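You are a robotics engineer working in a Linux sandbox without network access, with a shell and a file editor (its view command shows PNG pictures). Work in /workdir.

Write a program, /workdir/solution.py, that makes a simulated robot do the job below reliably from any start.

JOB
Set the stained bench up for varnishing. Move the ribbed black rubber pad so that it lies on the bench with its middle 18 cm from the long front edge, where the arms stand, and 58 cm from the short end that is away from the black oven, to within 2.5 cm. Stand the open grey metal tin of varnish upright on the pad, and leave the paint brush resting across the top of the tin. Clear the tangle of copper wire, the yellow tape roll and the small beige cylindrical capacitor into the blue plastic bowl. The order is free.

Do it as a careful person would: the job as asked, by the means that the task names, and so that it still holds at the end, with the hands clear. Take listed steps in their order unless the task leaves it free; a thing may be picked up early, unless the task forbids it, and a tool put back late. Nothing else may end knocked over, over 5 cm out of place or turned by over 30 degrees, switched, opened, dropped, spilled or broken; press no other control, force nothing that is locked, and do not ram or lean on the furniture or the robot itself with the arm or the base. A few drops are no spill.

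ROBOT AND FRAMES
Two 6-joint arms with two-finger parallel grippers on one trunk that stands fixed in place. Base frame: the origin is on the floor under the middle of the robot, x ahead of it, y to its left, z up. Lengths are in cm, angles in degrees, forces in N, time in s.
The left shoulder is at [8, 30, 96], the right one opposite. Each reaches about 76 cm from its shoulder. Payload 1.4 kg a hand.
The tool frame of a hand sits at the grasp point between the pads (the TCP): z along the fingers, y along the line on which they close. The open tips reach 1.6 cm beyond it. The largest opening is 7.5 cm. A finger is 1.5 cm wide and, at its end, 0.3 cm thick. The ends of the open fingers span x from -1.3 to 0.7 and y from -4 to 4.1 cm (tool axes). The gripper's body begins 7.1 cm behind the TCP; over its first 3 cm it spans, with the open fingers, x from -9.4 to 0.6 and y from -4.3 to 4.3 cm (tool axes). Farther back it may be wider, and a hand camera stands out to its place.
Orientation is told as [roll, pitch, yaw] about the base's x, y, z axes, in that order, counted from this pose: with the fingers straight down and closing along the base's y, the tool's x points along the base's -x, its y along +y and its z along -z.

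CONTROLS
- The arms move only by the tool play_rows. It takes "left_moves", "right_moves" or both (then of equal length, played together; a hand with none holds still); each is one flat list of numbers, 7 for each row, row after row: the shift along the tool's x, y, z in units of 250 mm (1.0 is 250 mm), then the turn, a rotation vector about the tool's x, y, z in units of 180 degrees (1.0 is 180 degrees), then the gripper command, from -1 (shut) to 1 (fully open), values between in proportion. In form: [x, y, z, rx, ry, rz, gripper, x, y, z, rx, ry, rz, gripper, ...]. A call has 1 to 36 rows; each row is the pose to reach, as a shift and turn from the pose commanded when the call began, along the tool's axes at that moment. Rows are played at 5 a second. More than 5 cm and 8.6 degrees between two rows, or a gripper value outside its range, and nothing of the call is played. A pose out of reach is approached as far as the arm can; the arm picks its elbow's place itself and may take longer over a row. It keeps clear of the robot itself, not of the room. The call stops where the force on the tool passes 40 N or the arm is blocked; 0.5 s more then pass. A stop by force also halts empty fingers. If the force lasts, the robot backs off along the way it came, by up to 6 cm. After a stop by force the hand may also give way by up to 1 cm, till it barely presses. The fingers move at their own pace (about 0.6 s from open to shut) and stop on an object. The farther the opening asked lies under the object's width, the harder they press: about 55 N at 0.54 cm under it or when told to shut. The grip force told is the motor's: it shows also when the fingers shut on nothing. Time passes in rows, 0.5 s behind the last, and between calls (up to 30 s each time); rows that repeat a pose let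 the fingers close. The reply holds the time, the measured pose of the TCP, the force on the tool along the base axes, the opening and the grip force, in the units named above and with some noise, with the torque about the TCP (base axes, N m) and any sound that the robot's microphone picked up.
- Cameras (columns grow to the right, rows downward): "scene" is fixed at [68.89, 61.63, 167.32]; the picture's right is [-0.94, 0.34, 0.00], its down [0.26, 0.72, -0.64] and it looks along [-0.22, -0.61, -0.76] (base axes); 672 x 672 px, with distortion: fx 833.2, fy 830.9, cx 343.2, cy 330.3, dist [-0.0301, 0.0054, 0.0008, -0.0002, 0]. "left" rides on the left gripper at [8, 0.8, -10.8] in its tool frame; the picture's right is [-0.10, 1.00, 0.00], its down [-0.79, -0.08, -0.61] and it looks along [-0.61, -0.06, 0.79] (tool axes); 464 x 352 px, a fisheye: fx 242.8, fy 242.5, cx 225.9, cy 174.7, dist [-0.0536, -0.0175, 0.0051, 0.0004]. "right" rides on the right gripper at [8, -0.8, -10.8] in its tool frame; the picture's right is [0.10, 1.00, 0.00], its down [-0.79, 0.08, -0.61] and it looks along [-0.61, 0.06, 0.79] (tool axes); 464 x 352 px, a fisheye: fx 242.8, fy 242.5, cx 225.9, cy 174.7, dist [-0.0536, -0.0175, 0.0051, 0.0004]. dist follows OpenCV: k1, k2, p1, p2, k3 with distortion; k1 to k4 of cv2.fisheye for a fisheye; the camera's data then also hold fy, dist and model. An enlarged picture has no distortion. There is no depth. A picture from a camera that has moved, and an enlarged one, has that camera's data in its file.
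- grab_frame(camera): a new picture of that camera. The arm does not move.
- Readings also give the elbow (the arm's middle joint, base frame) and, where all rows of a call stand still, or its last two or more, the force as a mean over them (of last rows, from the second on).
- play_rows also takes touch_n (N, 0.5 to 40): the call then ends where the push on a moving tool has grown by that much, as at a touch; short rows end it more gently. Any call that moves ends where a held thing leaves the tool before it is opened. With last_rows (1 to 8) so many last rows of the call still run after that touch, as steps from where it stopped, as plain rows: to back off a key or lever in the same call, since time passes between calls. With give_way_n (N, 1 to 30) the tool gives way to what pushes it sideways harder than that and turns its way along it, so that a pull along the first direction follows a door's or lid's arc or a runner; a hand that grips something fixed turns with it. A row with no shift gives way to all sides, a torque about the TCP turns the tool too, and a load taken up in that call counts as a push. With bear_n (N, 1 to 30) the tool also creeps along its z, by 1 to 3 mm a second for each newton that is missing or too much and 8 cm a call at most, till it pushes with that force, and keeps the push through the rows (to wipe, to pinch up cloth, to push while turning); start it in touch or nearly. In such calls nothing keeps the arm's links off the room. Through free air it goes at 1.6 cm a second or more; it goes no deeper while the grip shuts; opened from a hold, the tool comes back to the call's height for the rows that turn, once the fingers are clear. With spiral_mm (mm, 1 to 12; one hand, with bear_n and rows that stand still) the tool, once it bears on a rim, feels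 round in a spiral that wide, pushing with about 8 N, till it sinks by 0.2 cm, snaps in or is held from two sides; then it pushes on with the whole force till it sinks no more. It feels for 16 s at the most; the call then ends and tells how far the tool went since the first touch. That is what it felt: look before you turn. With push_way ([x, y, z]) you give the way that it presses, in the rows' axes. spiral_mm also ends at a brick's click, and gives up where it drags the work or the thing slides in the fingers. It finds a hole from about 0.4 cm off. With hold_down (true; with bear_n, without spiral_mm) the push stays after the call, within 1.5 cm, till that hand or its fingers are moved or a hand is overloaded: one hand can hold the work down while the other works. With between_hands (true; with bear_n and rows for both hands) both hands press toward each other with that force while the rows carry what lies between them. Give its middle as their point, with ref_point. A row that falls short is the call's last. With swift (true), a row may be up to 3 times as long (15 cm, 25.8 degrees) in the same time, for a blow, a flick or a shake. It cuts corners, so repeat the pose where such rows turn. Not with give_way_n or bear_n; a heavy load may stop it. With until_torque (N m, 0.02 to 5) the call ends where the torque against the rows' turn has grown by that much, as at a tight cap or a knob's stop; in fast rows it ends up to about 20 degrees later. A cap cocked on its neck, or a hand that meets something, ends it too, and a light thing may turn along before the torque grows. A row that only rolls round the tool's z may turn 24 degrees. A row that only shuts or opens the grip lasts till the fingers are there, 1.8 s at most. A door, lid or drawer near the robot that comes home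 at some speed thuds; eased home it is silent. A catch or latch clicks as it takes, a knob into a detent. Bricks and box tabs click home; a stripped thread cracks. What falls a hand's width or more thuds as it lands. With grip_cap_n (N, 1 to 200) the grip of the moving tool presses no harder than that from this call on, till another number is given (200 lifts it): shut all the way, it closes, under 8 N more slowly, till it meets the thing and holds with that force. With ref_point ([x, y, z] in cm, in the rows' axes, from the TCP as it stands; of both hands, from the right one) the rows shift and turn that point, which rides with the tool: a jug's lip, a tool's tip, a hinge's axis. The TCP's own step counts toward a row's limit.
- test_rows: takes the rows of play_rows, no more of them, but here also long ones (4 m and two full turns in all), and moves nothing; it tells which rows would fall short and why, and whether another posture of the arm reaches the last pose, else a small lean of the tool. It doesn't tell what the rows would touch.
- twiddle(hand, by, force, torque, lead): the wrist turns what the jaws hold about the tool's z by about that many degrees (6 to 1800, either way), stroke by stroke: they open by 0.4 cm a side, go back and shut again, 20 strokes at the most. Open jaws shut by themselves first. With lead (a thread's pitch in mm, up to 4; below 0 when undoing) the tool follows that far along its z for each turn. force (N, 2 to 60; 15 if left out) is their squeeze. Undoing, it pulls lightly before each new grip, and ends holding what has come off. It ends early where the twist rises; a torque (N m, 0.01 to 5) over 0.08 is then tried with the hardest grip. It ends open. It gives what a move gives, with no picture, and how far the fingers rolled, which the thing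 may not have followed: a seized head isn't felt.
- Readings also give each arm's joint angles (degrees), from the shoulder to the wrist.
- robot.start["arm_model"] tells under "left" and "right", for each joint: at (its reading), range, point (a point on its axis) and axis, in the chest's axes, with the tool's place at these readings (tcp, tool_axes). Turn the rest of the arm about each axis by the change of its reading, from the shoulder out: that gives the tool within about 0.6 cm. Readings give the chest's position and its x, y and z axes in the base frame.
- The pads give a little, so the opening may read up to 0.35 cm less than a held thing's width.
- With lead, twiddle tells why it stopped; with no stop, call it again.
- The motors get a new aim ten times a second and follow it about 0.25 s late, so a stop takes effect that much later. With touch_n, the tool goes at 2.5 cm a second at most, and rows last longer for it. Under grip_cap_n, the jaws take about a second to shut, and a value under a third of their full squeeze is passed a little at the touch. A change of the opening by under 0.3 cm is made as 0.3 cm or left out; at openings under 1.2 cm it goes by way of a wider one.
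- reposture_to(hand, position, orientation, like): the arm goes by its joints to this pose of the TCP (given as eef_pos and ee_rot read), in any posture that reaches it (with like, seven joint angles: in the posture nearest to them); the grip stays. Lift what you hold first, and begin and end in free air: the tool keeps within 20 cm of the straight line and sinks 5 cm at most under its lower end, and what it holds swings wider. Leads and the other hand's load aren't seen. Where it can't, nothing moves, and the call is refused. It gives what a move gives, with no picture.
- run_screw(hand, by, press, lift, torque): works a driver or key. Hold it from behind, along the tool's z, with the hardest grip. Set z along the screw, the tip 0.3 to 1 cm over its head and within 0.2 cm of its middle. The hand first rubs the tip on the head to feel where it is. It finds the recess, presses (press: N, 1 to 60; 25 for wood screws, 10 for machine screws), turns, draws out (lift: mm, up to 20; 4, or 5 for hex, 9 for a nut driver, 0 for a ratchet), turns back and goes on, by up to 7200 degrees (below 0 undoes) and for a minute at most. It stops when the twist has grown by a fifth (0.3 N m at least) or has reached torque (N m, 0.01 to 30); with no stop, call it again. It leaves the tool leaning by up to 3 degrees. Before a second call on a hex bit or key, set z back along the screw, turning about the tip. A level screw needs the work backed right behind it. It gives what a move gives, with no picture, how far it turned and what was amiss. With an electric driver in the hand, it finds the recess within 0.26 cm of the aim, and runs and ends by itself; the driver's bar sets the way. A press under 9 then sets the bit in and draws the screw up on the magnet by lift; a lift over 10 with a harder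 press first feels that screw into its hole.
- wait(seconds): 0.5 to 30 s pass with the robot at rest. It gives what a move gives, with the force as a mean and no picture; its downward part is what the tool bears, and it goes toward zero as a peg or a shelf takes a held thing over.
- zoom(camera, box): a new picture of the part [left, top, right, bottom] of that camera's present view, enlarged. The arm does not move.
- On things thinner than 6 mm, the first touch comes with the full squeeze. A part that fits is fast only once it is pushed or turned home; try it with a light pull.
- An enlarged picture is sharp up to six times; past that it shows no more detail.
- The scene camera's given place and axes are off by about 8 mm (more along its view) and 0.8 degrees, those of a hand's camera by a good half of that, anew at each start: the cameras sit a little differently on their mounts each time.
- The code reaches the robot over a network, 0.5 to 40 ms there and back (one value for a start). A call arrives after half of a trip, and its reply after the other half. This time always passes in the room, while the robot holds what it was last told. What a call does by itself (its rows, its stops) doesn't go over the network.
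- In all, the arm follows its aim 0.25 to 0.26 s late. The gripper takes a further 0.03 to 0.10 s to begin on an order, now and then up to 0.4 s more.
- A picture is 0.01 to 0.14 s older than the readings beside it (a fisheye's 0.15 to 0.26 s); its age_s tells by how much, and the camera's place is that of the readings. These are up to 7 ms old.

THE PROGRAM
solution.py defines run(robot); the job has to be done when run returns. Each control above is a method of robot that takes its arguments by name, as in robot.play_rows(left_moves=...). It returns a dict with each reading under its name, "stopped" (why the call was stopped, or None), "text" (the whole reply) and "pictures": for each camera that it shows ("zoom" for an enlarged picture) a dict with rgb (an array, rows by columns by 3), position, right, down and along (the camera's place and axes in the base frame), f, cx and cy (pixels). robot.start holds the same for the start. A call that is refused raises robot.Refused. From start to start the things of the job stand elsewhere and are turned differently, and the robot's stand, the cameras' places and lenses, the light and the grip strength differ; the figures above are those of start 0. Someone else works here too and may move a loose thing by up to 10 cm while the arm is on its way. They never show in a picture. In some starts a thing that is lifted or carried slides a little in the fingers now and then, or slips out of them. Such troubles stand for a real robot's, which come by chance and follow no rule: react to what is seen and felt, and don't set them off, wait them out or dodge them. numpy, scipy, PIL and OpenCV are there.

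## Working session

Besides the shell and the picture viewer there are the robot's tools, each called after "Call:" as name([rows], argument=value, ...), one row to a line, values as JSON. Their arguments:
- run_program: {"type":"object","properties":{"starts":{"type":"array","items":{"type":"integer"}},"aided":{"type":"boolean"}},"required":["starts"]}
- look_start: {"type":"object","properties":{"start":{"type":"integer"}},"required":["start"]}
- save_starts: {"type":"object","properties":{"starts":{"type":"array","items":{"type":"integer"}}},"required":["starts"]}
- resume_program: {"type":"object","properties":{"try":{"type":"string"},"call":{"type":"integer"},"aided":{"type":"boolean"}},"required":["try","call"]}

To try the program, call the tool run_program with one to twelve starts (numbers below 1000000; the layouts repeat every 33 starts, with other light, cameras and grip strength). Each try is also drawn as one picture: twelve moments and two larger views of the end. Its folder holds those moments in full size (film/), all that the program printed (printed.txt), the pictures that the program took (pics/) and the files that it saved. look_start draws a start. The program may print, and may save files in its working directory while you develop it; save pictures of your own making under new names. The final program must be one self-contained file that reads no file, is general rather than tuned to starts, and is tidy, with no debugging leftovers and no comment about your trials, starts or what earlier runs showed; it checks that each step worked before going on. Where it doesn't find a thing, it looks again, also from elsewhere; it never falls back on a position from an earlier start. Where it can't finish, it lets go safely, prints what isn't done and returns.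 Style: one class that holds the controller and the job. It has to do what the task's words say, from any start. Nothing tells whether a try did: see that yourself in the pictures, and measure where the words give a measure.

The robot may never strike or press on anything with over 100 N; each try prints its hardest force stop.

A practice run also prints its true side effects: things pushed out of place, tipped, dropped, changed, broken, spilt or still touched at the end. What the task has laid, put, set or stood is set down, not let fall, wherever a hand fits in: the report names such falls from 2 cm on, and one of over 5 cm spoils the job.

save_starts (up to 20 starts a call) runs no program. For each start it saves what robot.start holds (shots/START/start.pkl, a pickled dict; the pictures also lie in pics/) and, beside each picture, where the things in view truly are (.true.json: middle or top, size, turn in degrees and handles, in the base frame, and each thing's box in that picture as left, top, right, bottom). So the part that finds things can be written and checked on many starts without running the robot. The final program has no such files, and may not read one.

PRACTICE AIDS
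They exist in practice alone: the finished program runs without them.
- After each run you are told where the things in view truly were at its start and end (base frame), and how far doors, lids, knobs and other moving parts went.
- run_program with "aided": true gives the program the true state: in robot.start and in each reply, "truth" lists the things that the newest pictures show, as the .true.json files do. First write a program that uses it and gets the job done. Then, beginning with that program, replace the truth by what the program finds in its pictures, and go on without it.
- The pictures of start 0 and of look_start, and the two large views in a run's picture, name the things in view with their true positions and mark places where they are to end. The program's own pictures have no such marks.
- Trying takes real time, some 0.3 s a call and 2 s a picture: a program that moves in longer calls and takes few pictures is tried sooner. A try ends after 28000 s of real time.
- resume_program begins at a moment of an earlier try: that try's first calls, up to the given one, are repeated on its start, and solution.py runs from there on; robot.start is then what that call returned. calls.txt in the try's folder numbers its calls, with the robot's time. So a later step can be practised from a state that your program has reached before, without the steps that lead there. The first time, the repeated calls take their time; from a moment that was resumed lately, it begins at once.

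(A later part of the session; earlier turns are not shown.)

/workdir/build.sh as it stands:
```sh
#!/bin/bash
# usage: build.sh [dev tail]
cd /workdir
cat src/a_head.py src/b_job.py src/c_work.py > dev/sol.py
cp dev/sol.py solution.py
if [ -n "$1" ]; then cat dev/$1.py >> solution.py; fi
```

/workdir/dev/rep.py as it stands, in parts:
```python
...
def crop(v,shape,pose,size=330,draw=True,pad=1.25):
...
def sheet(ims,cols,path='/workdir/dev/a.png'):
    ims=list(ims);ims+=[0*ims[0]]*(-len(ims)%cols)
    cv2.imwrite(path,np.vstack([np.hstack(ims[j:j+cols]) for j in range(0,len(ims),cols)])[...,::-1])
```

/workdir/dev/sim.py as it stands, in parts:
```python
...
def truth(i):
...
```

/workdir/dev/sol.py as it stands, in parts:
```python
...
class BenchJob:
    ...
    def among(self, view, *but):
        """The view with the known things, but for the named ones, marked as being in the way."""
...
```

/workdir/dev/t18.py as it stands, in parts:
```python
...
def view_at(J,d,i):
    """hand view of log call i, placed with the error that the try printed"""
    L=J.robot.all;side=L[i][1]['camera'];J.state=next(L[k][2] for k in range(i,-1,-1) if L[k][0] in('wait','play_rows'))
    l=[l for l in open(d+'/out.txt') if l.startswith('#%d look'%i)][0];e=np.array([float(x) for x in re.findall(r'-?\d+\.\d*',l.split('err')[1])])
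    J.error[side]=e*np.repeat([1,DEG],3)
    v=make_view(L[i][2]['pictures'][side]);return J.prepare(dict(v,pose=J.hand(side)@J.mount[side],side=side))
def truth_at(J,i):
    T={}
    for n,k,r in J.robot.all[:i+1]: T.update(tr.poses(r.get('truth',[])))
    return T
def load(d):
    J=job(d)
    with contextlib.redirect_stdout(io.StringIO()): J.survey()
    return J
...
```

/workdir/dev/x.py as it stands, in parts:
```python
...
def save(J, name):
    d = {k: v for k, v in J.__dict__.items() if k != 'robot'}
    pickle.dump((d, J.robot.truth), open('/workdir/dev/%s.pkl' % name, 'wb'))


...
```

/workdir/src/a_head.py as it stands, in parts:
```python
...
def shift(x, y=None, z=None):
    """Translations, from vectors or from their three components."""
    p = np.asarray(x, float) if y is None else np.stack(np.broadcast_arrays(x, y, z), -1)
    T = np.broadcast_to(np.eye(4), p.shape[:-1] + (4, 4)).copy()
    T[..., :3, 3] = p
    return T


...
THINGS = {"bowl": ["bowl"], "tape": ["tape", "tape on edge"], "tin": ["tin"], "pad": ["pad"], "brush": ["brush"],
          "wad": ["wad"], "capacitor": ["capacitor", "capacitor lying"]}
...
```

```bash
cd /workdir && cat dev/rep.py dev/t18.py; sed -n 1,60p dev/t13.py
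```

```text
"""offline replay of a logged try: pictures in order, moves skipped"""
import sys;sys.path.insert(0,'/workdir/dev')
import sol,pickle,tr,dbg,numpy as np,cv2
from sol import *
np.set_printoptions(precision=2, suppress=True, linewidth=200)
class Rob:
    Refused=Exception
    def __init__(s,d):
        s.all=pickle.load(open(d+'/log.pkl','rb'));s.i=0;s.start=s.all[0][2];s.state=s.start;s.truth=tr.poses(s.start.get('truth',[]))
        for n,k,r in s.all[:45]:
            for a,b in tr.poses(r.get('truth',[])).items(): s.truth.setdefault(a,b)
    @property
    def log(s): return s.all[:s.i+1]
    def skip(s):
        while s.i+1<len(s.all) and s.all[s.i+1][0] in('play_rows','wait'): s.i+=1;s.state=s.all[s.i][2]
        return s.state
    def wait(s,**k): return s.skip()
    def pic(s,**k):
        s.skip();s.i+=1;n,k,r=s.all[s.i];s.truth.update(tr.poses(r.get('truth',[])));return r
    grab_frame=zoom=pic
    def peek(s):
        s.skip();return s.all[s.i+1][1].get('camera') if s.i+1<len(s.all) else None
D=dbg.wrap(vars(sol))
class Rep(D):
    quiet=False
    def park(s,side): s.state=s.robot.skip()
    def look_at(s,side,*a,**k):
        if s.robot.peek()!=side: return None
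        return s.hand_look(side)
    def find_all(s,views,names=THINGS):
        s.views=views
        if s.use_truth:
            for n in names: s.things[n]=(n,s.robot.truth[n])
            for n in names: s.things[n]=(n,s.fit(n,n,s.things[n][1],[s.among(v,n) for v in views],1.2)[0])
        else: super().find_all(views)
def job(d,use_truth=True):
    J=Rep(Rob(d));J.use_truth=use_truth;return J
def rgb(v):
    c=v['colours'];L,a,b=c[...,0],c[...,1],c[...,2];g=L-(a-b)/3
    return np.clip(np.exp(np.stack([g+a,g,g-b],-1))*[200,180,160]-8,0,255).astype(np.uint8)
def crop(v,shape,pose,size=330,draw=True,pad=1.25):
    rows=SHAPES[shape]['marks'];P=apply(pose,rows[:,:3]);px=project(v,P)
    c=(px.min(0)+px.max(0))/2;h=np.ptp(px,axis=0).max()/2*pad+4;k=size/2/h
    M=np.array([[k,0,size/2-k*c[0]],[0,k,size/2-k*c[1]]])
    if 'rgb' not in v['cache']: v['cache']['rgb']=rgb(v)
    im=cv2.warpAffine(v['cache']['rgb'],M,(size,size),flags=cv2.INTER_CUBIC)
    eye=apply(inverse(pose),v['pose'][None,:3,3])[0]
    f=np.sum((eye-rows[:,:3])*rows[:,6:9],1)>0;o=np.sum((eye-rows[:,:3])*rows[:,9:12],1)>0
    act=(f!=o)|(f&(rows[:,13]==1))|(rows[:,13]==2)
    free=sample(v['free'],px,cv2.INTER_NEAREST)>norm(P-v['pose'][:3,3])
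    if draw:
        for p,fr in zip(px[act]@M[:,:2].T+M[:,2],free[act]): cv2.circle(im,(int(p[0]*4),int(p[1]*4)),5,(0,255,0) if fr else (255,0,0),-1,cv2.LINE_AA,2)
        a,b=evidence(shape,pose[None],v,.14)
        cv2.putText(im,'%.2f/%.2f'%(a[0]/max(b[0],1e-3),b[0]),(3,16),0,.55,(255,255,0),1,cv2.LINE_AA)
    return im
def sheet(ims,cols,path='/workdir/dev/a.png'):
    ims=list(ims);ims+=[0*ims[0]]*(-len(ims)%cols)
    cv2.imwrite(path,np.vstack([np.hstack(ims[j:j+cols]) for j in range(0,len(ims),cols)])[...,::-1])
import sys,re;sys.path.insert(0,'/workdir/dev')
from rep import *
import io,contextlib
def view_at(J,d,i):
    """hand view of log call i, placed with the error that the try printed"""
    L=J.robot.all;side=L[i][1]['camera'];J.state=next(L[k][2] for k in range(i,-1,-1) if L[k][0] in('wait','play_rows'))
    l=[l for l in open(d+'/out.txt') if l.startswith('#%d look'%i)][0];e=np.array([float(x) for x in re.findall(r'-?\d+\.\d*',l.split('err')[1])])
    J.error[side]=e*np.repeat([1,DEG],3)
    v=make_view(L[i][2]['pictures'][side]);return J.prepare(dict(v,pose=J.hand(side)@J.mount[side],side=side))
def truth_at(J,i):
    T={}
    for n,k,r in J.robot.all[:i+1]: T.update(tr.poses(r.get('truth',[])))
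    return T
def load(d):
    J=job(d)
    with contextlib.redirect_stdout(io.StringIO()): J.survey()
    return J
if __name__=='__main__':
    d=sys.argv[1];J=load(d);ims=[]
    for a in sys.argv[2:]:
        i,name=a.split(':');i=int(i);T=truth_at(J,i);J.things={n:(n,T[n]) for n in THINGS};v=view_at(J,d,i)
        P=shift(-.25,0.05,0)@T[name];v=J.among(v,name);ims.append(crop(v,name,P,330,pad=1.4))
        Q,r=refine(name,P,[v],[0.5,.5,.5,1.5*DEG,3*DEG,1.5*DEG],J.rng,.003);ims.append(crop(v,name,Q,330,pad=1.4));print(a,between(P,Q)[:3],r)
    sheet(ims,4)
from rep import *
import io,contextlib
from scipy.optimize import minimize
Js=[]
lo,hi=PAINT_LOW.copy(),PAINT_HIGH.copy()
I=PAINT_INDEX
PAINT_LOW[I['yellow']]=(-1.5,-.2,.2);PAINT_HIGH[I['yellow']]=(.4,.15,2)
PAINT_HIGH[I['blue']]=(0,-.12,-.3);PAINT_HIGH[I['black']]=(-.65,.03,.03)
for d in sys.argv[1:]:
    J=job(d)
    with contextlib.redirect_stdout(io.StringIO()): J.survey()
    Js.append(J)
def pad(p):
    a,b,c,z0,z1=p
    return slab(both_sides([(-a,0),(-a,-b+c),(-a+c,-b),(a-c,-b),(a,-b+c),(a,0)]),z0,z1,'black')
M={'bowl':(lambda p:lathe([(p[0],0),(p[1],1.5),(p[2],3.8),(p[3],p[4])],36,'blue'),[3.9,5.5,6.7,7.4,8]),
 'pad':(pad,[5.9,2.9,.3,.2,1.1]),
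 'tin':(lambda p:lathe([(p[0],0),(p[1],p[2])],32,'tin'),[4.4,4.5,7.5]),
 'tape':(lambda p:lathe([(p[0],0),(p[0],p[1])],20,'yellow'),[2,1.8]),
 'capacitor':(lambda p:lathe([(p[0],0),(p[0],p[1])],16,'beige'),[1.4,4.8])}
for n,(f,p) in M.items():
    V=[[J.among(v,n) for v in J.views] for J in Js];p=np.array(p,float)
    for it in range(2):
        SHAPES[n]['marks']=np.float32(f(p))
        P=[J.fit(n,n,J.things[n][1],v,.4)[0] for J,v in zip(Js,V)]
        def c(q):
            SHAPES[n]['marks']=np.float32(f(q));return -np.mean([score(n,T[None],v,s)[0] for T,v in zip(P,V) for s in (.08,.2)])
        r=minimize(c,p,method='Nelder-Mead',options=dict(initial_simplex=np.vstack([p,p+.2*np.eye(len(p))]),maxfev=150));p=r.x
    print(n,p,-r.fun)
    for J,T in zip(Js,P): J.things[n]=(n,T)
import collections
A=collections.defaultdict(list)
for J in Js:
  for n in THINGS:
    T=J.things[n][1];rows=SHAPES[n]['marks']
    for v in J.views:
        w=J.among(v,n);eye=apply(inverse(T),v['pose'][None,:3,3])[0];s=rows[:,:3]-eye
        f=np.sum(-s*rows[:,6:9],1)>0;o=np.sum(-s*rows[:,9:12],1)>0;act=(f!=o)|(f&(rows[:,13]==1))|(rows[:,13]==2)
        ac=unit(np.cross(rows[:,3:6],s));ac*=(np.sign(np.sum(ac*rows[:,6:9],1))*(rows[:,13]!=2)*np.maximum(.25,1.8*norm(s)/v['f'][0]))[:,None]
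        px=project(v,apply(T,rows[:,:3]-ac));act&=sample(w['free'],px,cv2.INTER_NEAREST)>norm(s)
        C=sample(v['colours'],px)
        for k,i in I.items():
            m=act&(rows[:,12]==i)
            if m.any(): A[k].append(C[m])
for k,a in A.items():
    a=np.vstack(a);print(k,len(a),*[np.percentile(a[:,j],[2,10,50,90,98]) for j in range(3)])
```

```bash
cd /workdir && cat > dev/t21.py <<'EOF'
from t18 import *
ims=[]
for d,items in (('runs/020_start12','36:capacitor 40:capacitor 117:bowl'),('runs/020_start30','36:capacitor 126:capacitor 130:capacitor 93:bowl')):
    J=load(d);off=np.mean([(J.things[n][1]-J.robot.truth[n])[:3,3] for n in ('tin','tape','pad')],0);print(off)
    sc=J.views[0]
    for n in ('capacitor','bowl'):
        ims.append(crop(J.among(sc,n),n,shift(off)@truth_at(J,33)[n],260,pad=1.3))
    for a in items.split():
        i,name=a.split(':');i=int(i)
        while J.robot.all[i][0]!='grab_frame': i+=1
        T=truth_at(J,i);J.things={n:(n,shift(off)@T[n]) for n in THINGS};v=view_at(J,d,i)
        v=J.among(v,name);ims.append(crop(v,name,J.things[name][1],260,pad=1.5 if name!='bowl' else 1.1))
sheet(ims,6)
EOF
./build.sh && python3 dev/t21.py
```

```text
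[0.06 0.83 0.  ]
[0.37 0.15 0.  ]
```

View /workdir/dev/a.png

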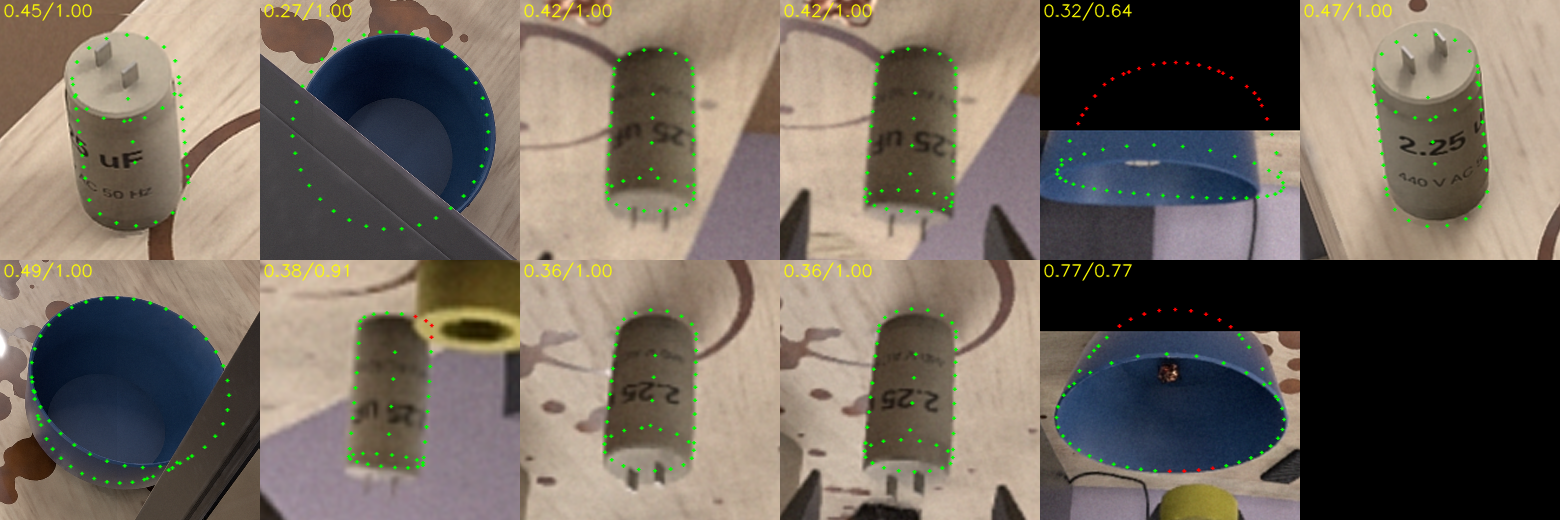

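```bash
cd /workdir && python3 - <<'EOF'
import json,glob,collections
A=collections.defaultdict(list)
for i in range(40):
    T={}
    for c in ('scene','left','right'):
        for t in json.load(open(f'shots/{i}/pics/000_{c}.true.json'))['things']: T.setdefault(t['name'],t)
    b=T['varnishing bench top']['top']
    for n,t in T.items():
        if 'oven' in n or 'funnel' in n or 'rag' in n:
            c=t.get('centre',t.get('top'));A[n].append((i,round(c[0]-b[0]+32.5,1),round(b[1]+75-c[1],1),c[2],t.get('size')))
for n,a in A.items(): print(n,len(a),a[:3], set(x[1:3] for x in a))
for i in (8,10,12,15,16,18,23,30,0):
    j=json.load(open(f'shots/{i}/pics/000_scene.json'));T={t['name']:t for t in json.load(open(f'shots/{i}/pics/000_scene.true.json'))['things']};b=T['varnishing bench top']['top'];p=j['position'];print(i,round(p[0]-b[0]+32.5),round(b[1]+75-p[1]),p[2])
EOF
python3 -c "
from PIL import Image
c=Image.new('RGB',(1344,672))
for i,n in enumerate((12,30)): c.paste(Image.open('runs/020_start%d/pics/'%n+sorted(x for x in __import__('os').listdir('runs/020_start%d/pics'%n) if x.endswith('scene.png'))[1]),(672*i,0))
c.save('dev/a.png')"
```

```text
cotton rag 39 [(0, 16.9, 14.8, 90.1, None), (1, 16.9, 14.8, 90.1, None), (2, 16.9, 14.8, 90.1, None)] {(16.9, 14.8), (-21.0, 43.5)}
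drying oven door 33 [(0, 19.0, 117.1, 114.4, None), (1, 19.0, 117.1, 114.4, None), (4, 19.0, 117.1, 114.4, None)] {(19.0, 117.1)}
drying oven timer dial 10 [(5, 17.5, 144.1, 106.6, None), (6, 17.5, 144.1, 106.6, None), (13, 17.5, 144.1, 106.6, None)] {(17.5, 144.1)}
drying oven temperature dial 1 [(14, 17.5, 144.1, 124.0, None)] {(17.5, 144.1)}
8 -25 124 157.18
10 -19 120 203.0
12 48 102 177.15
15 -12 105 180.91
16 -19 136 207.72
18 8 100 171.97
23 -6 175 157.88
30 -10 115 175.66
0 34 -2 167.32
```

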